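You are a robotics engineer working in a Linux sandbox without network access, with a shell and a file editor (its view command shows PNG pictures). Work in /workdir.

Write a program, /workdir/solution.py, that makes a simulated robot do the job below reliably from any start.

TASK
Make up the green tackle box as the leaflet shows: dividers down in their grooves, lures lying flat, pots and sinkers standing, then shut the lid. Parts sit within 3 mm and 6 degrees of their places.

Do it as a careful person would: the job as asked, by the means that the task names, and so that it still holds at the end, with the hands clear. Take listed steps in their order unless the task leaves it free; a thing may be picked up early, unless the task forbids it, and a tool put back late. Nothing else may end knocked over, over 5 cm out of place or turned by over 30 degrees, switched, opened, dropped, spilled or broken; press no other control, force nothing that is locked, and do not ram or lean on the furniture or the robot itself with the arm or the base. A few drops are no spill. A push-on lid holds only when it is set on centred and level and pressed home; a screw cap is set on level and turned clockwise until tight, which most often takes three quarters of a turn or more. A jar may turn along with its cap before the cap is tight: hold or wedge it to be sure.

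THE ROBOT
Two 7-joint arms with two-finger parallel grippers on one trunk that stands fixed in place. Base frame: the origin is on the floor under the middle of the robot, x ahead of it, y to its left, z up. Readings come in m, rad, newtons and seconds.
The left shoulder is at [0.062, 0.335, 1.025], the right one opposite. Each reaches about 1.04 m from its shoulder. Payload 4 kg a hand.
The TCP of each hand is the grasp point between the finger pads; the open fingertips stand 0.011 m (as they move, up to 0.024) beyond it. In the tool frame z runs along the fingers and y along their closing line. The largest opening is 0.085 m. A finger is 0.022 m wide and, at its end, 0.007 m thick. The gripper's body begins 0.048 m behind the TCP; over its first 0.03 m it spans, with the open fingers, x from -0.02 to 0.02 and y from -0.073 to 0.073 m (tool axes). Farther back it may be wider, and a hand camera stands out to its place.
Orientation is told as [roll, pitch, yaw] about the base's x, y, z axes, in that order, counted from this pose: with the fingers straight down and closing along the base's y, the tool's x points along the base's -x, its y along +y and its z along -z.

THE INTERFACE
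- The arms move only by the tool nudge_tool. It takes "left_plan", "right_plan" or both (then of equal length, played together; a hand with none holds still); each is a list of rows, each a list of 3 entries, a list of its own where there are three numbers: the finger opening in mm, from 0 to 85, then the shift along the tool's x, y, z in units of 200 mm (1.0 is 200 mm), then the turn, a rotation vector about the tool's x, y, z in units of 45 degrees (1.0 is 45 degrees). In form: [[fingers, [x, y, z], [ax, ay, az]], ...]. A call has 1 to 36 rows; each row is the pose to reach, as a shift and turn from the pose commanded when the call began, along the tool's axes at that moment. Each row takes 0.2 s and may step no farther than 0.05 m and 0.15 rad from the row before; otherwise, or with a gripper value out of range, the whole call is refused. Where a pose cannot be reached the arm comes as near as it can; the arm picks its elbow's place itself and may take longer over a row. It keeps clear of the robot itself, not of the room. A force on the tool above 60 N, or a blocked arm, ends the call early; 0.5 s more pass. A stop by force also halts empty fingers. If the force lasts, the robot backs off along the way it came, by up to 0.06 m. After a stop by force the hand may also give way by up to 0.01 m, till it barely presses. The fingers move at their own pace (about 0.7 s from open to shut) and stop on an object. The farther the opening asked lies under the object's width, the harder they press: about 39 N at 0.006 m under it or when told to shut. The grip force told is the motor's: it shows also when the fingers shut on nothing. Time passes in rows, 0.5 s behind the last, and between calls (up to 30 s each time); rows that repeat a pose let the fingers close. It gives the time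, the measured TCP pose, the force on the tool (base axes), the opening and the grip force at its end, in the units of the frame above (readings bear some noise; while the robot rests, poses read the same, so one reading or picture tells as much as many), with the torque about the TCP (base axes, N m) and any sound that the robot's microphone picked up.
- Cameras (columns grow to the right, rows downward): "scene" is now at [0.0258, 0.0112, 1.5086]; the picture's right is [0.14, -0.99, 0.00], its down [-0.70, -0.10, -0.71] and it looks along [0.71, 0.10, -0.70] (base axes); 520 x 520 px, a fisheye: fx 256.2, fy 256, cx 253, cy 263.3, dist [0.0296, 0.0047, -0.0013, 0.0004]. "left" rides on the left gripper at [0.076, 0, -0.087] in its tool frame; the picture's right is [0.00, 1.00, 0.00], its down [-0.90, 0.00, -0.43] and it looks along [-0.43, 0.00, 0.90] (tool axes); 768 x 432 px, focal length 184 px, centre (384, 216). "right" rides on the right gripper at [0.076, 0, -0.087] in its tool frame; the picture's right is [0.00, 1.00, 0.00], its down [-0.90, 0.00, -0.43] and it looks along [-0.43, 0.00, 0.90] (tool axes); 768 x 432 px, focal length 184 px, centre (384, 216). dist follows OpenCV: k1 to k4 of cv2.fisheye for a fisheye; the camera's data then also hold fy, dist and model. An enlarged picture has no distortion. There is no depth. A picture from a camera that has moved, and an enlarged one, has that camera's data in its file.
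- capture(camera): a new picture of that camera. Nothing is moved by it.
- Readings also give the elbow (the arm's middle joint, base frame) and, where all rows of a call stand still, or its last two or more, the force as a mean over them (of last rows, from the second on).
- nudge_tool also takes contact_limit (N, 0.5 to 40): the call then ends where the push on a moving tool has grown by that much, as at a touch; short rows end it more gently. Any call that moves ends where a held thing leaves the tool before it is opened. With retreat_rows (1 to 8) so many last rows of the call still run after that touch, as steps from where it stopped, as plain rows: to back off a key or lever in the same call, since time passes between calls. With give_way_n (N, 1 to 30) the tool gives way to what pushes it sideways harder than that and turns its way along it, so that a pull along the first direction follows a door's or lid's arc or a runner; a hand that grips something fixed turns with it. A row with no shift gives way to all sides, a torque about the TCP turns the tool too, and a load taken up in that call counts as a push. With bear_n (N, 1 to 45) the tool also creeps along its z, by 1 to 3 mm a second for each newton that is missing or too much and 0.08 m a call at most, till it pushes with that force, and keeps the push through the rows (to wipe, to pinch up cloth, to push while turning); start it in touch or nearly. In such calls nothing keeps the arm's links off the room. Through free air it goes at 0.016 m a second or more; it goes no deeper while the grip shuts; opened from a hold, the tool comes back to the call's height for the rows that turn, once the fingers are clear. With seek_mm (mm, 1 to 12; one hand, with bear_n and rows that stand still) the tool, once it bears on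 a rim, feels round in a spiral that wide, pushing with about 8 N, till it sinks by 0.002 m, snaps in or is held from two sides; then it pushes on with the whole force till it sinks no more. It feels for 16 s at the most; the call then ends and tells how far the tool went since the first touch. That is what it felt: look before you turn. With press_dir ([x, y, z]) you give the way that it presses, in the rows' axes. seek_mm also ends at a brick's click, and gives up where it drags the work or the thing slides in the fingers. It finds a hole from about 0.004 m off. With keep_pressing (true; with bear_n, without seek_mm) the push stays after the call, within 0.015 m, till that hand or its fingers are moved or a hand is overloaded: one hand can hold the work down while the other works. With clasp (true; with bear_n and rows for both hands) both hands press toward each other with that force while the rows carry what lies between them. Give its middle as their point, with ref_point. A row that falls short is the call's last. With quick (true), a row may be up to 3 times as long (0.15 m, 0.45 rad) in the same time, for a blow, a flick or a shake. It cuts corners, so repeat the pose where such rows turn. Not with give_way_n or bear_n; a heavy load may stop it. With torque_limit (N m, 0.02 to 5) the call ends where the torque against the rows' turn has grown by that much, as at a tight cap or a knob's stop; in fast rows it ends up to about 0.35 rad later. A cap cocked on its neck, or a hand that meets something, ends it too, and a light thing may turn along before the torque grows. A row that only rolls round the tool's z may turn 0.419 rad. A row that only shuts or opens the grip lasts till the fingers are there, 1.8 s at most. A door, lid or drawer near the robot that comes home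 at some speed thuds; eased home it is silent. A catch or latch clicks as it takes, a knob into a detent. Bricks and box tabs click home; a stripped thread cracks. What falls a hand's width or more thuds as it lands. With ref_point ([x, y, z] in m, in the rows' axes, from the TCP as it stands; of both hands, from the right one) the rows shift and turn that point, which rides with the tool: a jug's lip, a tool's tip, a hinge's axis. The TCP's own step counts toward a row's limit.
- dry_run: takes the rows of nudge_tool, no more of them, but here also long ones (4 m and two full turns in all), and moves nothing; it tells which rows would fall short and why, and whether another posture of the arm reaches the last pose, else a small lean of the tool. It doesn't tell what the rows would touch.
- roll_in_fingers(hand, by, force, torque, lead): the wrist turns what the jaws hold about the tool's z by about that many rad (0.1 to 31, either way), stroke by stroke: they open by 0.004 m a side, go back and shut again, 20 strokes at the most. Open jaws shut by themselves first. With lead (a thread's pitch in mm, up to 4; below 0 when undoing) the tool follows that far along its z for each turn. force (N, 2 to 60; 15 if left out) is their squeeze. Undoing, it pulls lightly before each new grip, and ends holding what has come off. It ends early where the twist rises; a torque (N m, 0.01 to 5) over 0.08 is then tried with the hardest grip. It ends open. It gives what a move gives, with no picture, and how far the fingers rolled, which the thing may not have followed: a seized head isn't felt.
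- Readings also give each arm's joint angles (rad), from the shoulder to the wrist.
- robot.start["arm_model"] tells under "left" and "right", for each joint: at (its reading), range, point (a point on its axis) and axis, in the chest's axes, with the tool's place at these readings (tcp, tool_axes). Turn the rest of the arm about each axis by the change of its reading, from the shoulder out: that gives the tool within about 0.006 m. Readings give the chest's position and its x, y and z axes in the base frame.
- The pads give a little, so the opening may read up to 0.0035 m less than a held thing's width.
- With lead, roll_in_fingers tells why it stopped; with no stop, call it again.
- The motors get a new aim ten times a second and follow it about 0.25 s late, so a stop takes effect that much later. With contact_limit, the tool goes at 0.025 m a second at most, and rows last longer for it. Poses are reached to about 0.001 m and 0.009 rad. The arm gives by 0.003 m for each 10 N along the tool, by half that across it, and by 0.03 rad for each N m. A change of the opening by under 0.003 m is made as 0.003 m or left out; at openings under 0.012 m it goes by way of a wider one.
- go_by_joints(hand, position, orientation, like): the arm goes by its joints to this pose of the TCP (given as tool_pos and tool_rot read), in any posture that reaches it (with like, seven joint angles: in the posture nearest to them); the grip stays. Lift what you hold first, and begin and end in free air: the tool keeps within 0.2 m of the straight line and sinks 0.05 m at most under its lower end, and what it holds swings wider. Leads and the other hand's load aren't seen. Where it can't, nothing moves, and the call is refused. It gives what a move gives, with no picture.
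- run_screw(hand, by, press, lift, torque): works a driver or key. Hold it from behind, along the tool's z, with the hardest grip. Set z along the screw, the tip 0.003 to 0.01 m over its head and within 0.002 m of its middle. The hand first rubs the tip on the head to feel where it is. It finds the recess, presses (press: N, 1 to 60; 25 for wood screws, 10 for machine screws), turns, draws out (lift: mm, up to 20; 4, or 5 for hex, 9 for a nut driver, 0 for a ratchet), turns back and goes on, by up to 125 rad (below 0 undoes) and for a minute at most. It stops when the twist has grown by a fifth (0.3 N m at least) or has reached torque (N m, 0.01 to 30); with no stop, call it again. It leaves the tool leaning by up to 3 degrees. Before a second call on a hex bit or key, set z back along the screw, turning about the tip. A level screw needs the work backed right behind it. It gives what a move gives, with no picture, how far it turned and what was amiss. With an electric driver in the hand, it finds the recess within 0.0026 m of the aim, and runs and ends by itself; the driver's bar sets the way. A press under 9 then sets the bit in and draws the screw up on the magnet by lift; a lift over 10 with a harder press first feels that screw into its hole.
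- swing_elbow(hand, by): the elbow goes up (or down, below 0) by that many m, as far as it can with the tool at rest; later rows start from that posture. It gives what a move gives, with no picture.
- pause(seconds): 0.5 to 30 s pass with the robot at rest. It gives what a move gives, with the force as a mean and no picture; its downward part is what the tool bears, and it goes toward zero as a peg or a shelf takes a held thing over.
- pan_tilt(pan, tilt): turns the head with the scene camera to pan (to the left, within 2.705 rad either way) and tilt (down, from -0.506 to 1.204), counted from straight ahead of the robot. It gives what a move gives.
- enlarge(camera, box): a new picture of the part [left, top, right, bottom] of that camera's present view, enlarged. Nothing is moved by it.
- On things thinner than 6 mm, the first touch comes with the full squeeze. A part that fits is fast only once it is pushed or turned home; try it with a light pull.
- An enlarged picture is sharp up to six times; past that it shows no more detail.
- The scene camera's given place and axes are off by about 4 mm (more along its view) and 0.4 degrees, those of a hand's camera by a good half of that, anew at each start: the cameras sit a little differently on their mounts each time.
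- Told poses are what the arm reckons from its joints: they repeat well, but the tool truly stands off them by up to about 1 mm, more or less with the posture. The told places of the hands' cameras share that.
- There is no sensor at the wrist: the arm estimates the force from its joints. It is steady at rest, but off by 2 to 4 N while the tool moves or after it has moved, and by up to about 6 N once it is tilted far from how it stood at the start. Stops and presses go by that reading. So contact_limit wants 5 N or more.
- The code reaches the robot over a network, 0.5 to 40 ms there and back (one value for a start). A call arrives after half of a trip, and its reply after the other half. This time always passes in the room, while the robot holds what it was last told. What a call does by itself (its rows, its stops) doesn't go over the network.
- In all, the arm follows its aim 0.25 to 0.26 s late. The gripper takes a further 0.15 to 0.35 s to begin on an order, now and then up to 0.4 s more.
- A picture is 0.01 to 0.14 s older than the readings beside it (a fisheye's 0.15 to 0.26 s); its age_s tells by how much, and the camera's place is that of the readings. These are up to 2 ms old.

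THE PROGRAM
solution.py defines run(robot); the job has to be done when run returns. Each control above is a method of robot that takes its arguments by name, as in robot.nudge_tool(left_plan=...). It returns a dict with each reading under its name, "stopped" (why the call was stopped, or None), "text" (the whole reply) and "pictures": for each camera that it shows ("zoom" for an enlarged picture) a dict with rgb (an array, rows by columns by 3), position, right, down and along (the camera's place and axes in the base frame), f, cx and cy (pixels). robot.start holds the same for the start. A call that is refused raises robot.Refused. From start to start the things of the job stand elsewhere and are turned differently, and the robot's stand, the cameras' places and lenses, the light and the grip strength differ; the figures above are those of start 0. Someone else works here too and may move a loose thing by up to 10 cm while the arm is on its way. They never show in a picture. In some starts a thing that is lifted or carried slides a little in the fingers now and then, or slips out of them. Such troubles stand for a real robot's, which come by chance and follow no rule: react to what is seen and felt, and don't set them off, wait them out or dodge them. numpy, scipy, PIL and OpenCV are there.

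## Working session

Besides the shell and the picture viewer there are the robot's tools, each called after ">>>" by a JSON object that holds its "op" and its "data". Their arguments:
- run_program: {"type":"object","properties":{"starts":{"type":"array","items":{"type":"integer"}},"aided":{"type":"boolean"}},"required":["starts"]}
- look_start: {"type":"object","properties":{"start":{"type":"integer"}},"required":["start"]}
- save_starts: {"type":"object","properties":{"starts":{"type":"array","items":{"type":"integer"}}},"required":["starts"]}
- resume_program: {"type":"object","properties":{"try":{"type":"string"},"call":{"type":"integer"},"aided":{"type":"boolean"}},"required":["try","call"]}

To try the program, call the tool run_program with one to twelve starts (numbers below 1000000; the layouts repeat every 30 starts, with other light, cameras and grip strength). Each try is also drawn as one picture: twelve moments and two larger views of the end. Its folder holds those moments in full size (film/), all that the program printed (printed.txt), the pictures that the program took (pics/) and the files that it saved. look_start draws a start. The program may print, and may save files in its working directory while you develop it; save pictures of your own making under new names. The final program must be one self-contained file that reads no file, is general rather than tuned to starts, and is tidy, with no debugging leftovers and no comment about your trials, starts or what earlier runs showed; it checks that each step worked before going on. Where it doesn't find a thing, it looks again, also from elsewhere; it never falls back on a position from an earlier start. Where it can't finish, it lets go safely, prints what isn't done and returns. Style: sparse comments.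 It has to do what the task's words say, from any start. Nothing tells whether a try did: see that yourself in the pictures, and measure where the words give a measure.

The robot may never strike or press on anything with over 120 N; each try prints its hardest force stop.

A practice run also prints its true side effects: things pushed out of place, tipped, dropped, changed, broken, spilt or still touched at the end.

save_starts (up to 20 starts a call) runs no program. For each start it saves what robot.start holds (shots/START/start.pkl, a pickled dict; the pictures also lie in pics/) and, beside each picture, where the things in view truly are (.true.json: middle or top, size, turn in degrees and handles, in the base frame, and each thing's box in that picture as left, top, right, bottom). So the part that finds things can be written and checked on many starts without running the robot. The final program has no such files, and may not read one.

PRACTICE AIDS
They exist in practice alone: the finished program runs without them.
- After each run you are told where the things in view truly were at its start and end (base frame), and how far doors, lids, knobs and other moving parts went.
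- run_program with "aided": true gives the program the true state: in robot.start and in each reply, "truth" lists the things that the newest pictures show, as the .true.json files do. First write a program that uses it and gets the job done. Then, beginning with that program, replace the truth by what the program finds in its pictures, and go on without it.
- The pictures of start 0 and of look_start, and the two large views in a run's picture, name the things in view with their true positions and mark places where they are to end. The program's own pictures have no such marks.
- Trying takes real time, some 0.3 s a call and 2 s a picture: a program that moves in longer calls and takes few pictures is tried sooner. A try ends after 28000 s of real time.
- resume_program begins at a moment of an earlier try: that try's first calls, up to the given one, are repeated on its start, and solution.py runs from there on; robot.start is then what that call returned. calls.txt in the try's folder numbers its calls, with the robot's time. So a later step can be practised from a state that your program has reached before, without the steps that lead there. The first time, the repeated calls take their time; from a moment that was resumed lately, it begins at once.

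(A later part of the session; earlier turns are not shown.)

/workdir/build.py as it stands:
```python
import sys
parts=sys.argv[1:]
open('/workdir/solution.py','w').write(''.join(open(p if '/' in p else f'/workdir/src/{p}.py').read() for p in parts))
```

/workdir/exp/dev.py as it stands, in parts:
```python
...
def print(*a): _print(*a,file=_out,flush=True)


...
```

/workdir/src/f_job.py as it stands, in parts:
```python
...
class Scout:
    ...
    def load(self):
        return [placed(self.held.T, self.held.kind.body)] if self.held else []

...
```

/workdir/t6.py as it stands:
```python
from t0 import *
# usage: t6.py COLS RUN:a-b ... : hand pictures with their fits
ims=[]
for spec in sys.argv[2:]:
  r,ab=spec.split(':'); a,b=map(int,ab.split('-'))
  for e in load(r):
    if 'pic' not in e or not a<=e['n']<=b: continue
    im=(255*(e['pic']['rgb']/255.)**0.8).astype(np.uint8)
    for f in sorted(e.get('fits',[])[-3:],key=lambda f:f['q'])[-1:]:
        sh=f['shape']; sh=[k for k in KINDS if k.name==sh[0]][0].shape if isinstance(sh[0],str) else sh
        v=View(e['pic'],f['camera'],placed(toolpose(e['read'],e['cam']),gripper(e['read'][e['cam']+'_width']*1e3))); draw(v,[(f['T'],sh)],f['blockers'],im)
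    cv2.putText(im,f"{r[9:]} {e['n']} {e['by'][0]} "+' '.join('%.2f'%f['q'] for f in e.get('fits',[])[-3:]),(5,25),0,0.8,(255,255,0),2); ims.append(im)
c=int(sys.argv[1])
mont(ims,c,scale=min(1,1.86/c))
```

>>> {"op": "resume_program", "data": {"try": "027_start2", "call": 451, "aided": true}}

```text
start 2: the program ran to its end; ended at 965 s after 285 calls; force stops 0; side effects: none; picture: runs/029_start2/film.png
truly, at the start (base frame, m): green tackle box middle [0.656, 0.035, 0.757], turned 32.0 degrees; box divider middle [0.463, 0.284, 0.761], turned -88.0 degrees; box divider middle [0.464, 0.25, 0.761], turned -88.0 degrees; box divider middle [0.465, 0.216, 0.761], turned -88.0 degrees; box divider middle [0.466, 0.182, 0.761], turned -88.0 degrees; box divider middle [0.468, 0.148, 0.761], turned -88.0 degrees; box divider middle [0.469, 0.114, 0.761], turned -88.0 degrees; green minnow lure middle [0.581, 0.288, 0.748], turned -71.0 degrees; white popper lure middle [0.668, 0.398, 0.748], turned -78.0 degrees; orange crank lure middle [0.514, 0.379, 0.748], turned 11.0 degrees; yellow shot pot middle [0.729, -0.177, 0.753], turned -101.0 degrees; blue swivel pot middle [0.599, -0.144, 0.753], turned -121.0 degrees; red bead pot middle [0.738, -0.372, 0.753], turned 35.0 degrees; bell sinker middle [0.537, -0.193, 0.753], turned -71.0 degrees; bell sinker middle [0.492, -0.187, 0.753], turned -102.0 degrees; bell sinker middle [0.765, -0.326, 0.753], turned 90.0 degrees
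truly, at the end (base frame, m): green tackle box middle [0.666, 0.036, 0.757], turned 32.0 degrees; box divider middle [0.641, -0.015, 0.759], turned -148.0 degrees; box divider middle [0.6, -0.04, 0.759], turned -148.0 degrees; box divider middle [0.711, 0.1, 0.759], turned -148.0 degrees; box divider middle [0.63, 0.049, 0.759], turned -148.0 degrees; box divider middle [0.732, 0.113, 0.759], turned -148.0 degrees; box divider middle [0.702, 0.024, 0.759], turned -148.0 degrees; green minnow lure middle [0.587, 0.018, 0.751], turned -148.0 degrees; white popper lure middle [0.743, 0.05, 0.752], turned -149.0 degrees; orange crank lure middle [0.671, 0.004, 0.752], turned 32.0 degrees; yellow shot pot middle [0.649, 0.062, 0.757], turned -49.0 degrees; blue swivel pot middle [0.69, 0.087, 0.757], turned -68.0 degrees; red bead pot middle [0.621, -0.025, 0.757], turned -15.0 degrees; bell sinker middle [0.589, -0.047, 0.757], turned -55.0 degrees; tackle box lid middle [0.613, 0.121, 0.825], turned to 125.0 degrees (shut 0.0, open 125.0); divider holder middle [0.466, 0.188, 0.747], turned -87.0 degrees
truly, parts that move: tackle box lid turns from 0 (shut) to 125 (open) degrees: 125 at the start, 125 to 125 on the way, 125 at the end
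```

```bash
cd /workdir; cat runs/029_start2/log.txt | cut -c1-200
```

```text
[10 592s] survey
      stock True missing ['white popper', 'green minnow', 'blue swivel pot', 'red bead pot'] lid 125 ora0.48 yel0.46 sin0.84 sin0.46 sin0.33
packed [0, 1, 2, 3, 4, 5, 6, 7, 8, 9, 10, 11, 14]
[20 594s] inspect
      book 0 [0.1 0.2 0.6] 0.2 q0.91 
      book 1 [-0.3 -0.2  0.2] 0.0 q0.92 
      book 2 [-0.2 -0.3  0.3] -0.3 q0.90 
      book 3 [ 0.3 -0.1  1. ] -0.0 q0.89 
      book 4 [ 0.  -0.2  0.6] 0.1 q0.89 
      book 5 [0.2 0.6 0.4] 0.3 q0.91 
      book 6 [0. 0. 0.] 0.0 q0.79 
      book 7 [-0. -0.  0.] -0.0 q0.84 
      book 8 [ 0. -0.  0.] -0.0 q0.75 
      book 9 [0.9 0.2 0. ] 0.0 q0.78 
      book 10 [ 0.5 -0.6  0. ] 0.0 q0.85 
      book 11 [-0.   0.4  0. ] 0.0 q0.80 
      book 14 [ 0.5 -0.6  0. ] 0.0 q0.87 
SHOVE 14 (0, 8, 0) None 0.0s
SHOVE 14 (0, 0, 0) 0.30419271065746356 0.1s
[30 619s] shove sinker@[ 0.533 -0.047  0.755] box[-108.  -30.   15.] right p0.3 w10.5 o17.5 lean45
      see q0.63 [-2.3 -2.5] t0
trouble the fingers didn't get the hold they were after
SHOVE 10 (-5, 7, 0) None 0.1s
SHOVE 10 (0, 0, 0) 1.6400263163418753 0.1s
[48 643s] shove blue swivel pot@[0.635 0.082 0.759] box[48. 29. 17.] left p1.6 w28 o31.5 lean40
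      see q0.77 [-0.5 -0.2] t0
      see q0.81 [0.3 1.1] t0
      book 10 [0.8 0.6 0. ] 0.0 q0.81 
SHOVE 11 (4, -9, 0) None 0.1s
SHOVE 11 (0, 0, 0) 1.513439852568094 0.2s
[72 672s] shove red bead pot@[ 0.564 -0.027  0.757] box[-72. -29.  17.] left p1.5 w28 o31.5 lean40
      see q0.71 [-0.2 -2. ] t0
      see q0.83 [-0.5 -0.6] t0
      book 11 [2.  0.6 0. ] -0.0 q0.83 
SHOVE 8 (5, 0, 0) 0.838542442760789 1.8s
[89 693s] shove green minnow@[0.533 0.022 0.752] box[-72.  29.  12.] right p0.8 w19.709174682903985 o23.209174682903985 lean0
      see q0.75 [ 0.1 -1.3] t3
      see q0.76 [ 0.3 -1.4] t3
      roll -0.3
      book 8 [-7.  -0.4 -0. ] -0.6 q0.76 LOOSE
SHOVE 8 (0, 0, 0) 1.6151028788224289 1.1s
[100 707s] shove green minnow@[0.532 0.021 0.756] box[-74.  29.  12.] right p1.6 w12.79447969417802 o19.794479694178023 lean0
      see q0.70 [-0.4 -1.8] t3
trouble the fingers didn't get the hold they were after
SHOVE 6 (0, 5, 0) None 0.3s
SHOVE 6 (0, 0, 0) 1.1298399969146609 0.2s
[112 720s] shove orange crank@[0.616 0.003 0.756] box[-12. -29.  12.] right p1.1 w23.798935288221042 o27.298935288221042 lean0
      see q0.75 [-0.8 -1.6] t3
      see q0.75 [-0.4 -1.8] t3
      roll -5.1
      book 6 [-1.1 -0.   0. ] -0.2 q0.75 
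END divid 0,-1,z19,t0 | divid 0,-1,z19,t0 | divid -0,-1,z19,t0 | divid 0,0,z19,t0 | divid 0,-0,z19,t0 | divid -0,-0,z19,t0 | minno -2,-5,z11,t25,y2 | poppe -1,0,z12,t3,y0 | crank -0,-0,z12,t3,y0 | sho
[123 728s] take sinker@[ 0.76  -0.324  0.751] right p0.8 w14 o31 lean45
      see q0.69 [-1.6  1.3] t0
      see q0.61 [-1.6  1.5] t0
[133 744s] put right p3.5 w14 o18 lean45
      see q0.71 [-1.7 -2.9] t0
      book 12 [-0.9 -1.2 -0. ] 0.0 q0.71 
[148 761s] take sinker@[0.484 0.046 0.751] box[-99.  76.   9.] right p7.1 w14.5 o31.5 lean60
Looking again no free way for the arm
[148 761s] survey
      stock True missing [] lid 125 sin0.47
[155 770s] make_room  [ 0.992 -0.107 -0.069]
[155 770s] draw_box [0.044 0.    0.   ]
   [165 787s] stopped in row 4 (right hand): touch
Looking again something is in the fingers' way
[168 791s] survey
      stock True missing [] lid 125 sin0.42
[175 794s] make_room  [ 0.998 -0.052 -0.037]
[175 794s] draw_box [0.044 0.    0.   ]
Looking again the fingers didn't get the hold they were after
[189 813s] survey
      stock True missing [] lid 125 sin0.42
[196 816s] make_room  [ 0.996 -0.079 -0.032]
[196 816s] draw_box [0.044 0.    0.   ]
   [212 835s] stopped in row 6 (right hand): touch
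Looking again something is in the fingers' way
[215 839s] survey
      stock True missing [] lid 125 sin0.40
[222 842s] make_room  [ 0.998 -0.053 -0.04 ]
[222 842s] draw_box [0.044 0.    0.   ]
Looking again the fingers didn't get the hold they were after
[233 860s] survey
      stock True missing [] lid 125 sin0.42
[240 863s] make_room  [ 0.998 -0.05  -0.036]
[240 863s] draw_box [0.044 0.    0.   ]
   [253 884s] stopped in row 12 (right hand): touch
Looking again something is in the fingers' way
[256 887s] survey
      stock True missing [] lid 125 sin0.41
[263 891s] inspect
      locate divider [  1. -30.  19.] t0 q0.89 err [-1.  0.  0.] t0 2.4s
      locate orange crank [ 36. -29.  12.] t0 q0.80 err [-1.  0.  1.] t3 1.7s
      locate white popper [122. -29.  12.] t0 q0.83 err [-0.  0.  1.] t3 2.5s
      locate green minnow [-28.  26.  12.] t0 q0.78 err [-0. -1.  2.] t25 1.4s
      locate yellow shot pot [48. 31. 17.] t0 q0.86 err [-1.  0.  1.] t0 4.5s
      locate blue swivel pot [96. 31. 17.] t0 q0.84 err [-1.  0.  1.] t0 3.1s
      locate red bead pot [-21. -28.  17.] t0 q0.82 err [-0. -0.  1.] t0 2.4s
      locate sinker [143. -29.  11.] t82 q0.59 err [ 40. -45.  -5.] t0 3.6s
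Traceback (most recent call last):
  File "solution.py", line 2350, in run
    main(robot); report(robot,JOBS[-1])
    ~~~~^^^^^^^
  File "solution.py", line 2387, in main
    _run_rest(job)
    ~~~~~~~~~^^^^^
  File "solution.py", line 2393, in _run_rest
    upset=False; job.step()
                 ~~~~~~~~^^
  File "solution.py", line 2082, in step
    self.inspect()
    ~~~~~~~~~~~~^^
  File "solution.py", line 2306, in g
    r=f(self,*a,**k)
  File "solution.py", line 1773, in inspect
    self.pick_out(views, middle)
    ~~~~~~~~~~~~~^^^^^^^^^^^^^^^
  File "solution.py", line 1732, in pick_out
    thing = self.examine(thing, views)
  File "solution.py", line 1741, in examine
    views = views[-4:] * (self.world.veiled(thing.place)) + [self.rig.look(self.hand, thing.around(0.13))]
            ~~~~~~~~~~~^~~~~~~~~~~~~~~~~~~~~~~~~~~~~~~~~~
TypeError: can't multiply sequence by non-int of type 'numpy.bool'
```

```bash
cd /workdir; cat > t38.py <<'E'
import pickle,sys,numpy as np
for r in sys.argv[1:]:
    L=pickle.load(open(f'runs/{r}/log.pkl','rb'))
    print(r,' '.join(f"{e['cam'][0]}{(e['fits'][-1]['T'][2,3]-0.74)*1e3:.1f}/{e['fits'][-1]['q']*100:.0f}" for e in L if e.get('by',[0])[0]=='see_box' and e.get('fits'))[:640])
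E
python t38.py 029_start2 027_start2 027_start4 027_start14; python t32.py 029_start2 20 270 | cut -c1-140; python t6.py 3 029_start2:31-38 029_start2:101-108 029_start2:213-214  029_start2:245-250
```

```text
029_start2 r1.5/75 r1.8/76 l-0.2/80 l0.1/72 l0.0/80 l0.7/80 l0.7/77 l0.5/80 r3.6/76 r3.5/74 r3.7/76 r3.6/77 r3.3/75 r3.2/77 r2.9/75 r3.1/77 r2.5/79 r2.4/77 r2.4/80 r3.0/77 r2.8/76 r2.9/76 r3.0/76 r3.2/76 r2.8/76 r2.9/75 r2.8/76 r3.0/77 r3.0/76
027_start2 l0.0/78 l0.0/78 l-0.0/79 l1.2/79 l1.0/79 l1.1/79 l1.3/80 l1.2/80 l1.5/81 l-0.7/79 l-0.6/78 l-0.7/79 l-0.0/79 l-0.1/77 l-0.2/80 l0.6/82 l0.7/82 l0.8/83 l-0.0/79 l0.0/78 l0.3/79 l0.3/78 l0.3/76 l0.2/78 r-0.9/69 r-0.9/72 r-1.2/68 l0.7/80 l0.4/80 l0.4/79 r-0.4/73 r-0.4/73 r-0.7/75 r-0.6/75 r-0.7/74 r-1.0/76 r-1.3/72 r-1.2/73 r-1.0/74 l-1.7/57 l0.1/68 l0.1/59 r-0.2/76 r-0.0/75 r-0.0/76
027_start4 l-0.1/78 l-0.0/77 l-0.2/77 l0.1/76 l0.1/77 l-0.2/77 l0.1/77 l0.3/76 l-0.1/77 l-0.0/78 l0.2/76 l0.4/78 l0.1/78 l0.0/77 l0.1/78 l-0.1/78 l-0.0/77 l-0.1/78 l-0.3/78 l-0.3/69 l-0.4/78 l0.1/78 l-0.1/78 l0.0/78 l-0.4/81 l-0.5/71 l-0.3/80 l0.0/79 l0.1/79 l-0.1/79 r-0.6/76 r-0.7/76 r-0.5/76 l0.1/79 l0.3/79 l0.2/77 l0.0/76 l0.1/78 l-0.2/75 l0.1/77 l0.0/77 l-0.5/75 l-0.2/72 l-0.2/75 r-0.8/79 r-0.9/78 r-0.7/79 l-0.7/77 l-0.2/76 l-0.1/82
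027_start14 l-0.3/74 l-0.4/74 l-0.1/74 l-0.5/73 l-0.6/73 l-0.2/73 l-0.5/72 l-0.5/72 l-0.5/73 l-0.6/71 l-0.6/72 l-0.8/73 l-0.6/74 l-0.5/74 l-0.5/74 l-0.5/74 l-0.4/74 l-0.3/75 l-0.2/75 l-0.1/76 l-0.1/76 l-0.4/69 l-0.2/66 l-0.4/69 l-0.3/75 l-0.4/73 l-0.5/74 l-0.9/74 l-0.8/67 l-0.8/74 r-1.3/74 r-1.4/73 r-1.2/75 l-0.5/79 l-0.9/69 l-0.3/77 l-0.0/52 l-0.9/74 l-0.7/55 r-0.6/78 r-0.9/74 r-0.9/80 r-1.1/78 r-1.2/77 r-0.8/78 l-0.8/74 r-0.4/75 r-0.0/74 r-0.4/75 r-0.4/75 r0.0/74 r-0.2/75 l-0.1/76 l-0.1/77 l-0.2/77 l-0.1/77 l-0.4/77 l-0.1/76 l-0.2/76 l-0.4/76 l-0.3/77 l-0.0/76 l-0.4/76 l-0.2/76 l-0.2/76Traceback (most recent call last):
  File "/workdir/t32.py", line 13, in <module>
    d=(np.array(u['centre'])-t['centre'])*1e3; p=np.array([c*d[0]+s*d[1],-s*d[0]+c*d[1],u['centre'][2]*1e3-740,u.get('tilt',0)/3,((u['yaw']-t['yaw']+90)%180-90)*('lure' in u['name'])])
                                                                                                                                   ~^^^^^^^
KeyError: 'yaw'
```

View /workdir/v.png

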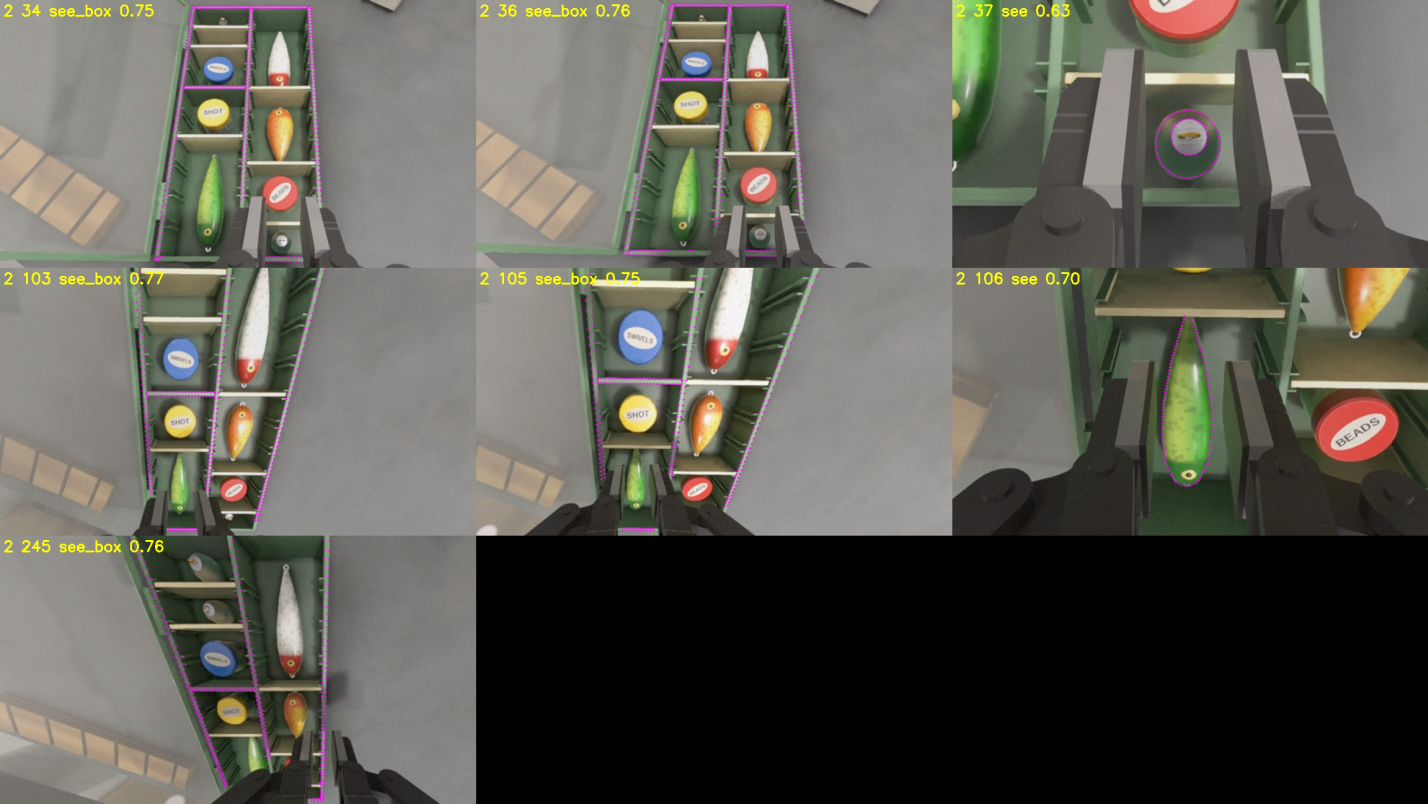

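```bash
cd /workdir; ls; wc -l src/*; cat b.sh
```

```text
b.sh
build.py
cal1.py
cal2.pkl
cal2.py
cal3.pkl
cal3.py
dat.py
drops.pkl
ed.py
env.pkl
exp
geo.py
lib0.py
lib1.py
m0.png
m1.png
meas1.py
meas2.py
meas3.py
mont.py
o1.txt
o2.txt
pics
runs
shots
solution.py
src
src_027
start0
strays0.pkl
strays1.pkl
t0.py
t1.py
t10.py
t11.py
t12.py
t13.py
t14.py
t15.py
t16.py
t17.py
t18.py
t19.py
t2.py
t20.py
t21.py
t22.py
t23.py
t24.py
t25.py
t25.sh
t26.py
t27.py
t28.py
t29.py
t3.py
t30.py
t31.py
t32.py
t33.py
t34.py
t35.py
t36.py
t37.py
t38.py
t4.py
t5.py
t6.py
t7.py
t8.py
t9.py
tab.py
v.png
v2.png
   151 src/a_base.py
    89 src/b_arm.py
   130 src/bb_things.py
   149 src/c_see.py
   213 src/cc_find.py
   206 src/cd_stray.py
   134 src/d_rig.py
   490 src/e_plan.py
   677 src/f_job.py
  2239 total
python /workdir/build.py a_base b_arm bb_things c_see cc_find cd_stray d_rig e_plan f_job "$@"
```

```bash
cd /workdir; cat src/a_base.py src/b_arm.py src/bb_things.py
```

```text
"""Makes up the green tackle box as its leaflet shows and shuts the lid."""
import contextlib
import copy
import functools
import itertools
from collections import Counter, namedtuple

import cv2
import numpy as np
from scipy import ndimage
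from scipy.spatial import ConvexHull
from scipy.spatial.transform import Rotation

MM = 1e-3
DEG = np.pi / 180
HANDS = ("left", "right")
X, Y, Z = np.eye(3)
DOWN = np.diag([-1.0, 1.0, -1.0])
TABLE = 0.74


# ---------------------------------------------------------------- geometry

def turn(vector):
    return Rotation.from_rotvec(vector).as_matrix()


def pose(place=(0, 0, 0), rot=np.eye(3)):
    T = np.eye(4)
    T[:3, :3], T[:3, 3] = rot, place
    return T


def inverse(T):
    return pose(-T[:3, :3].T @ T[:3, 3], T[:3, :3].T)


def apply(T, points):
    return np.asarray(points) @ T[:3, :3].T + T[:3, 3]


def shifted(T, by):
    return pose(T[:3, 3] + by, T[:3, :3])


def flat_pose(x, y, yaw=0.0, z=TABLE):
    return pose((x, y, z), turn(Z * yaw))


def spun(T, step):
    """T turned about its own z in steps of so many degrees."""
    return T @ np.array([pose(rot=turn(Z * a * DEG)) for a in np.arange(0, 360, step)])


def yaw_of(T):
    return np.arctan2(T[1, 0], T[0, 0])


def apart(A, B):
    """Distance and angle between two poses."""
    return (np.linalg.norm(A[:3, 3] - B[:3, 3]),
            Rotation.from_matrix(A[:3, :3].T @ B[:3, :3]).magnitude())


def unit(v):
    return v / (np.linalg.norm(v, axis=-1, keepdims=True) + 1e-12)


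def grid(*axes):
    return np.stack(np.meshgrid(*axes, indexing="ij"), -1).reshape(-1, len(axes))


# A block is a row of 16 numbers: centre, half sizes, axes, and the room to keep round it.

def block(x, y, z, room=0.0):
    """A block from its extents in mm."""
    spans = np.sort(np.array([x, y, z], float), axis=1) * MM
    return np.concatenate([spans.mean(1), np.diff(spans)[:, 0] / 2, np.eye(3).ravel(), [room * MM]])


def placed(T, blocks):
    """The blocks at one pose, or at each of a stack of poses."""
    blocks = np.asarray(blocks).reshape(-1, 16)
    R, t = T[..., None, :3, :3], T[..., None, :3, 3]
    out = np.broadcast_to(blocks, T.shape[:-2] + blocks.shape).copy()
    out[..., :3] = (R @ blocks[:, :3, None])[..., 0] + t
    out[..., 6:15] = (R @ blocks[:, 6:15].reshape(-1, 3, 3)).reshape(out.shape[:-1] + (9,))
    return out


def ends(b):
    """The corners of a block, its room included."""
    return b[:3] + (grid(*[(-1, 1)] * 3) * (b[3:6] + b[15])) @ b[6:15].reshape(3, 3).T


def rods(a, b, radius):
    along = unit(b - a)
    side = unit(np.cross(along, Y + 1e-3 * X))
    axes = np.stack([side, np.cross(along, side), along], -1).reshape(a.shape[:-1] + (9,))
    half = np.linalg.norm(b - a, axis=-1, keepdims=True) / 2 * Z
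    return np.concatenate([(a + b) / 2, half, axes, np.full(a.shape[:-1] + (1,), radius)], -1)


def offsets(points, blocks):
    """How far each point lies outside each block, along each of that block's axes."""
    R = blocks[:, 6:15].reshape(-1, 3, 3)
    local = (points @ R.transpose(1, 0, 2).reshape(3, -1)).reshape(points.shape[:-1] + (len(R), 3))
    return np.abs(local - np.einsum("ni,nij->nj", blocks[:, :3], R)) - blocks[:, 3:6]


def outside(points, blocks):
    x, y, z = np.moveaxis(offsets(points, blocks), -1, 0)
    return np.maximum(np.maximum(x, y), z)


def clearance(moving, fixed, enough=0.03):
    """Least gap to the fixed blocks for each set in moving (sets, blocks, 16), by separating axes."""
    gaps = np.full(len(moving), enough)
    a = moving.reshape(-1, 16)
    Rf = fixed[:, 6:15].reshape(-1, 3, 3)
    bound = (np.linalg.norm(a[:, 3:6], axis=1) + a[:, 15])[:, None] + fixed[:, 15] + enough
    i, j = np.nonzero((np.maximum(offsets(a[:, :3], fixed), 0) ** 2).sum(2) < bound ** 2)
    Ra = a[i, 6:15].reshape(-1, 3, 3).transpose(0, 2, 1)
    R, t = Ra @ Rf[j], (Ra @ (fixed[j, :3] - a[i, :3])[..., None])[..., 0]
    S, ha, hb = np.abs(R), a[i, 3:6], fixed[j, 3:6]
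    on_a = np.abs(t) - ha - np.einsum("nij,nj->ni", S, hb)
    on_b = np.abs(np.einsum("ni,nij->nj", t, R)) - hb - np.einsum("ni,nij->nj", ha, S)
    p, q = [1, 2, 0], [2, 0, 1]
    crossed = (np.abs(t[:, q, None] * R[:, p] - t[:, p, None] * R[:, q])
               - ha[:, p, None] * S[:, q] - ha[:, q, None] * S[:, p]
               - hb[:, None, p] * S[:, :, q] - hb[:, None, q] * S[:, :, p])
    sine = np.sqrt(np.maximum(1 - R ** 2, 1e-6))
    crossed = np.where(sine > 0.05, crossed / sine, -1).reshape(-1, 9)
    gap = np.hstack([on_a, on_b, crossed]).max(1) - a[i, 15] - fixed[j, 15]
    np.minimum.at(gaps, i // moving.shape[1], gap)
    return gaps


def depths(eye, rays, blocks):
    """Where each ray first meets a block, in lengths of that ray."""
    R = blocks[:, 6:15].reshape(-1, 3, 3)
    start = np.einsum("ni,nij->nj", eye - blocks[:, :3], R)
    step = np.einsum("pi,nij->pnj", rays, R) + 1e-12
    half = blocks[:, 3:6] + blocks[:, 15:]
    a, b = (-half - start) / step, (half - start) / step
    enter, leave = np.minimum(a, b).max(2), np.maximum(a, b).min(2)
    return np.where((enter < leave) & (enter > 0.01), enter, np.inf).min(1, initial=np.inf)


def hidden(eye, points, blocks):
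    return depths(eye, points - eye, blocks) < 1 - 1.5 * MM / np.linalg.norm(points - eye, axis=1)


# ---------------------------------------------------------------- the arms

PARKED = np.array([0.0, 0.0, 0.0, 1.45, 0.0, 1.6, 0.0])


def tip_depth(opening):
    """How far the fingertips stand beyond the TCP; both in mm."""
    return float(np.interp(opening, [0, 10, 30, 50, 70, 85], [24.4, 24.3, 23.4, 20.9, 16.3, 10.7]))


def gripper(opening):
    w, tip = opening / 2, tip_depth(opening)
    out, back = (np.interp(opening, [0, 10, 30, 50, 85], at) for at in ([56, 58, 60.5, 63, 63], [64, 67, 72, 77, 88]))
    parts = []
    for s in (-1, 1):
        outer, inner = rods(np.array([[0, s * (w + 24.5), tip - 50], [0, s * (w + 7), tip - 44]]) * MM,
                            np.array([[0, s * out, -back], [0, s * 13.2, -78]]) * MM, 6.2 * MM)
        outer[3], inner[3] = 7.5 * MM, 13.5 * MM
        parts += [block((-11, 11), (s * w, s * (w + 6.5)), (tip - 37.5, tip)),
                  block((-7.5, 7.5), (s * w, s * (w + 13)), (tip - 48, tip - 6)),
                  block((-7.5, 7.5), (s * w, s * (w + 21)), (tip - 50, tip - 34)), outer, inner]
    return np.array(parts + [
        block((-8, 8), (-out, out), (-90, -back), 6.5),
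        block((-38, 38), (-42, 42), (-240, -85), 2),
        block((-20, 20), (-42, 42), (-85, -68), 2),
        block((-54, -30), (-30, 30), (-121, -78), 3),
        block((63, 97), (-16, 16), (-116, -79), 3),
        block((0, 75), (-46, 46), (-176, -123), 3)])


class Chain:
    """Kinematics of one arm, for many postures at once."""

    def __init__(self, start, hand):
        model = start["arm_model"][hand]
        axes, chest = np.array(start["chest axes"]), np.array(start["chest position"])
        self.zero, self.limits = np.array(model["at"]), np.array(model["range"])
        self.points = np.array(model["point"]) @ axes + chest
        self.axes = unit(np.array(model["axis"]) @ axes)
        self.tool = pose(np.array(model["tcp"]) @ axes + chest, (np.array(model["tool_axes"]) @ axes).T)
        self.skews = [np.cross(np.eye(3), axis) for axis in self.axes]

    def forward(self, q):
        """Tool poses, joint points and joint axes."""
        q = np.atleast_2d(q) - self.zero
        R, t = np.tile(np.eye(3), (len(q), 1, 1)), np.zeros((len(q), 3))
        points, axes = [], []
        for K, point, axis, angle in zip(self.skews, self.points, self.axes, q.T[..., None, None]):
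            points.append(R @ point + t)
            axes.append(R @ axis)
            R = R @ (np.eye(3) + np.sin(angle) * K + (1 - np.cos(angle)) * (K @ K))
            t = points[-1] - R @ point
        T = np.tile(np.eye(4), (len(q), 1, 1))
        T[:, :3, :3], T[:, :3, 3] = R, t
        return T @ self.tool, np.stack(points, 1), np.stack(axes, 1)

    def solve(self, T, swivel, guess=None):
        """Postures for the poses T with the third joint at swivel, and whether each is sound."""
        place, pointing = T[:, :3, 3], T[:, :3, 2]
        if guess is None:
            q = np.tile([0, 0.7, 0, 1.4, 0, 1.1, 0.0], (len(T), 1))
            wrist = place - 0.31 * pointing - self.points[1]
            q[:, 0] = self.axes[0, 2] * np.arctan2(wrist[:, 1], wrist[:, 0]) + 0.5 * swivel
        else:
            q = guess.copy()
        q[:, 2] = swivel
        free = [0, 1, 3, 4, 5]
        for _ in range(14 if guess is None else 6):
            now, points, axes = self.forward(q)
            z = now[:, None, :3, 2]
            miss = np.hstack([place - now[:, :3, 3], 0.3 * np.cross(z[:, 0], pointing)])
            J = np.concatenate([np.cross(axes, now[:, None, :3, 3] - points),
                                0.3 * (axes - z * (axes * z).sum(2, keepdims=True))], 2)[:, free]
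            step = np.linalg.solve(J @ J.transpose(0, 2, 1) + 1e-4 * np.eye(5), J @ miss[..., None])[..., 0]
            q[:, free] += step * np.minimum(1, 0.5 / (np.abs(step).max(1, keepdims=True) + 1e-9))
            q[:, 3] = np.maximum(q[:, 3], 0.15)
        have, want = now[:, :3, 0], T[:, :3, 0]
        q[:, 6] += np.arctan2((np.cross(have, want) * axes[:, 6]).sum(1), (have * want).sum(1))
        q[:, 6] = (q[:, 6] + np.pi) % (2 * np.pi) - np.pi
        inside = ((q > self.limits[:, 0] + 0.08) & (q < self.limits[:, 1] - 0.08)).all(1)
        return q, inside & (np.linalg.norm(miss, axis=1) < 1.5 * MM)

    def links(self, q):
        T, points, _ = self.forward(q)
        flange = T[:, :3, 3] - 0.2 * T[:, :3, 2]
        line = np.stack([points[:, 1], points[:, 3], points[:, 5], flange], 1)
        return T, rods(line[:, :-1], line[:, 1:], 0.052)


# ---------------------------------------------------------------- the things (sizes in mm)

# A shape is a list of convex pieces: points, and the mix of colours that drops across their outline.
ANY, BRIGHT, GREEN = np.zeros(3), np.ones(3) / 3, np.array([-0.5, 1.0, 0.0])
FLOOR, RIM, ROW, PITCH = 4.0, 34.0, 29.5, 24.0
HINGE = np.array([0, 62.5, 34.5]) * MM
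LID_LENGTH = 123.0


def corners(x, y, z):
    return grid(np.atleast_1d(x), np.atleast_1d(y), np.atleast_1d(z)) * MM


def lathe(profile):
    angle = np.arange(36) * 10 * DEG
    return np.vstack([np.stack([r * np.cos(angle), r * np.sin(angle), z + 0 * angle], 1) for r, z in profile]) * MM


def groove(number):
    return -120 + PITCH * number


WALLS = [((-123, 123), (-60.5, -57.5)), ((-123, 123), (57.5, 60.5)), ((-120, 120), (-1.5, 1.5)),
         ((-123, -120), (-57.5, 57.5)), ((120, 123), (-57.5, 57.5)), ((22.5, 25.5), (1.5, 57.5))]
BOX_SHAPE = [(corners(x, y, RIM), GREEN) for x, y in WALLS]
BOX_BODY = np.array([block((-123, 123), (-60, 60), (0, FLOOR))] + [block(x, y, (0, RIM)) for x, y in WALLS]
                    + [block((groove(k) - 3.45, groove(k) + 3.45), y, (0, RIM))
                       for k in range(1, 10) for y in ((-57.5, -54.5), (-4.5, 4.5), (54.5, 57.5))])
BOX_OUTSIDE = block((-123, 123), (-61, 64), (0, RIM))
LID_FRAME = [((-123, -119), (-LID_LENGTH, -2)), ((119, 123), (-LID_LENGTH, -2)), ((-123, 123), (-LID_LENGTH, -119))]
LID_SHAPE = ([(corners(x, y, (-0.5, 2.5)), np.array([-1.0, 1.0, 0.0])) for x, y in LID_FRAME]
             + [(corners((-22, 22), (-132, -120), (-8, 3)), np.array([1.0, 0.0, -1.0]))])
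LID_OPAQUE = np.array([block(x, y, (-0.5, 2.5)) for x, y in LID_FRAME] + [block((-22, 22), (-133, -118), (-9, 4))])
LID_BODY = np.array([block((-123, 123), (-60, 0), (-0.5, 3), 1), block((-122, 122), (1 - LID_LENGTH, -60), (-0.5, 3), 4),
                     block((-22, 22), (-133, -118), (-9, 4), 4)])
RACK_SLOTS = [pose((0.034 * (k - 2.5), 0, 6 * MM)) for k in range(6)]
RACK_SHAPE = [(corners((-98, 98), (-22, 22), (0, 16)), np.array([1.0, 0.0, -1.0]))]
RACK_BODY = np.array([block((-98, 98), (-22, 22), (0, 6))]
                     + [block(np.clip([x - 12, x + 12], -98, 98), (-22, 22), (0, 16)) for x in range(-102, 103, 34)])
CARD_SIZE, CARD_LEAN = (420, 300), pose(rot=turn(Y * 29 * DEG))
CARD_SHAPE = [(apply(CARD_LEAN, corners(0, (-210, 210), (0, 300))), BRIGHT)]
CARD_BODY = np.vstack([placed(CARD_LEAN, block((0, 10), (-210, 210), (0, 300), 8)),
                       block((140, 200), (-210, 210), (0, 262), 8), block((70, 140), (-210, 210), (0, 125), 8)])


class Kind:
    """One sort of part. It stands on its origin; a lure's head is at +x, a divider is thin along x."""

    def __init__(self, name, form, shape, body, width, hue=None):
        self.name, self.form, self.shape, self.width, self.hue = name, form, shape, width, hue
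        self.body = np.array(body)
        self.cloud = np.vstack([cloud for cloud, _ in shape])
        self.middle = (self.cloud.min(0) + self.cloud.max(0)) / 2
        self.height = self.cloud[:, 2].max()
        self.round = form in ("pot", "sinker")
        fall, axis = {"divider": (90, 1.25), "pot": (90, 14), "sinker": (101, 7.3), "lure": (0, 0)}[form]
        tipped = turn(Y * fall * DEG)
        self.fallen = pose(Z * axis * MM - tipped @ self.middle, tipped) if fall else None
        self.flip = pose(self.middle) @ pose(rot=turn(X * np.pi)) @ pose(-self.middle)
        self.rests = [(pose(), 0)] + [(self.fallen, 0.02)] * bool(fall) + [(self.flip, 0.05)] * (form == "pot")


def divider():
    """Its two lower corners are cut, to lead it into the grooves."""
    tops = [corners((-1.25, 1.25), y, 29.5) for y in (-27.5, 27.5)]
    cuts = [np.vstack([corners((-1.25, 1.25), s * 25.2, 0), corners((-1.25, 1.25), s * 27.5, 2.3)]) for s in (-1, 1)]
    shape = [(np.vstack(tops), BRIGHT), (np.vstack(tops + cuts), ANY)] + [(piece, ANY) for piece in tops + cuts]
    return Kind("divider", "divider", shape, [block((-1.25, 1.25), (-27.5, 27.5), (0.5, 29.5))], 2.5, (25, 65))


def lure(name, length, width, height, cue, hue):
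    rings = lathe([(0.1, -0.5), (0.6, -0.27), (0.92, -0.04), (1, 0.17), (0.88, 0.34), (0.56, 0.46), (0.14, 0.5)])
    cloud = rings[:, [2, 0, 1]] * [length + 1.5, width / 2, height / 2] + Z * (height / 2 - 0.2) * MM
    body = [block((-length / 2, 0), (-0.42 * width, 0.42 * width), (1, height - 1)),
            block((0, length / 2), (-width / 2, width / 2), (0.5, height))]
    return Kind(name, "lure", [(cloud, np.array(cue))], body, width, hue)


def pot(name, cue, hue):
    shape = [(lathe([(14, 19), (14, 25), (13.3, 26)]), np.array(cue)), (lathe([(12.6, 0), (13, 1), (13.2, 19), (14, 25)]), ANY)]
    return Kind(name, "pot", shape, [block((-12, 12), (-12, 12), (0.5, 26))], 28, hue)


DIVIDER = divider()
SINKER = Kind("sinker", "sinker",
              [(lathe([(8, 0), (8, 7), (7.6, 11), (6.6, 16), (5.4, 19.5), (4.1, 22)]), ANY), (lathe([(4.1, 22)]), BRIGHT)],
              [block((-7, 7), (-7, 7), (0.5, 22))], 14)
POPPER = lure("white popper", 78, 22, 17, (1, 0, 0), None)
CRANK = lure("orange crank", 54, 24, 17, (0.8, 0, -0.5), (12, 64))
MINNOW = lure("green minnow", 78, 20, 16, (0, 0.8, -0.5), (58, 120))
RED = pot("red bead pot", (1, -1, 0), (-20, 14))
YELLOW = pot("yellow shot pot", (0.5, 0.5, -1), (42, 68))
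BLUE = pot("blue swivel pot", (-1, 0, 1), (195, 240))
KINDS = (DIVIDER, POPPER, CRANK, MINNOW, RED, YELLOW, BLUE, SINKER)

# The leaflet: kind, row (+1 at the hinge) and the groove number at the part's middle.
LEAFLET = [(DIVIDER, 1, 4), (DIVIDER, 1, 8), (DIVIDER, 1, 9), (DIVIDER, -1, 1), (DIVIDER, -1, 3), (DIVIDER, -1, 6),
           (CRANK, -1, 4.5), (POPPER, -1, 8), (MINNOW, 1, 2),
           (YELLOW, 1, 5), (BLUE, 1, 7), (RED, -1, 2), (SINKER, 1, 8.5), (SINKER, 1, 9.53), (SINKER, -1, 0.47)]
STAGES = (range(6), range(6, 9), range(9, 15))


class Thing:
    """A part and its pose. It is sure once a hand's camera has seen it there; rolled is None until that is known."""

    def __init__(self, kind, T, quality=0.0, sure=False):
        self.kind, self.T, self.quality, self.sure = kind, T, quality, sure
        self.rolled = None

    @property
    def place(self):
        return apply(self.T, self.kind.middle)

    @property
    def tilt(self):
        return np.arccos(np.clip(self.T[2, 2], -1, 1))

    @property
    def upright(self):
        return self.tilt < 2 * DEG

    def around(self, margin):
        """The corners of a box that holds it with a margin."""
        return apply(self.T, grid(*zip(self.kind.cloud.min(0) - margin, self.kind.cloud.max(0) + margin)))


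def lid_pose(box, angle):
    return box @ pose(HINGE, turn(-X * angle))
```

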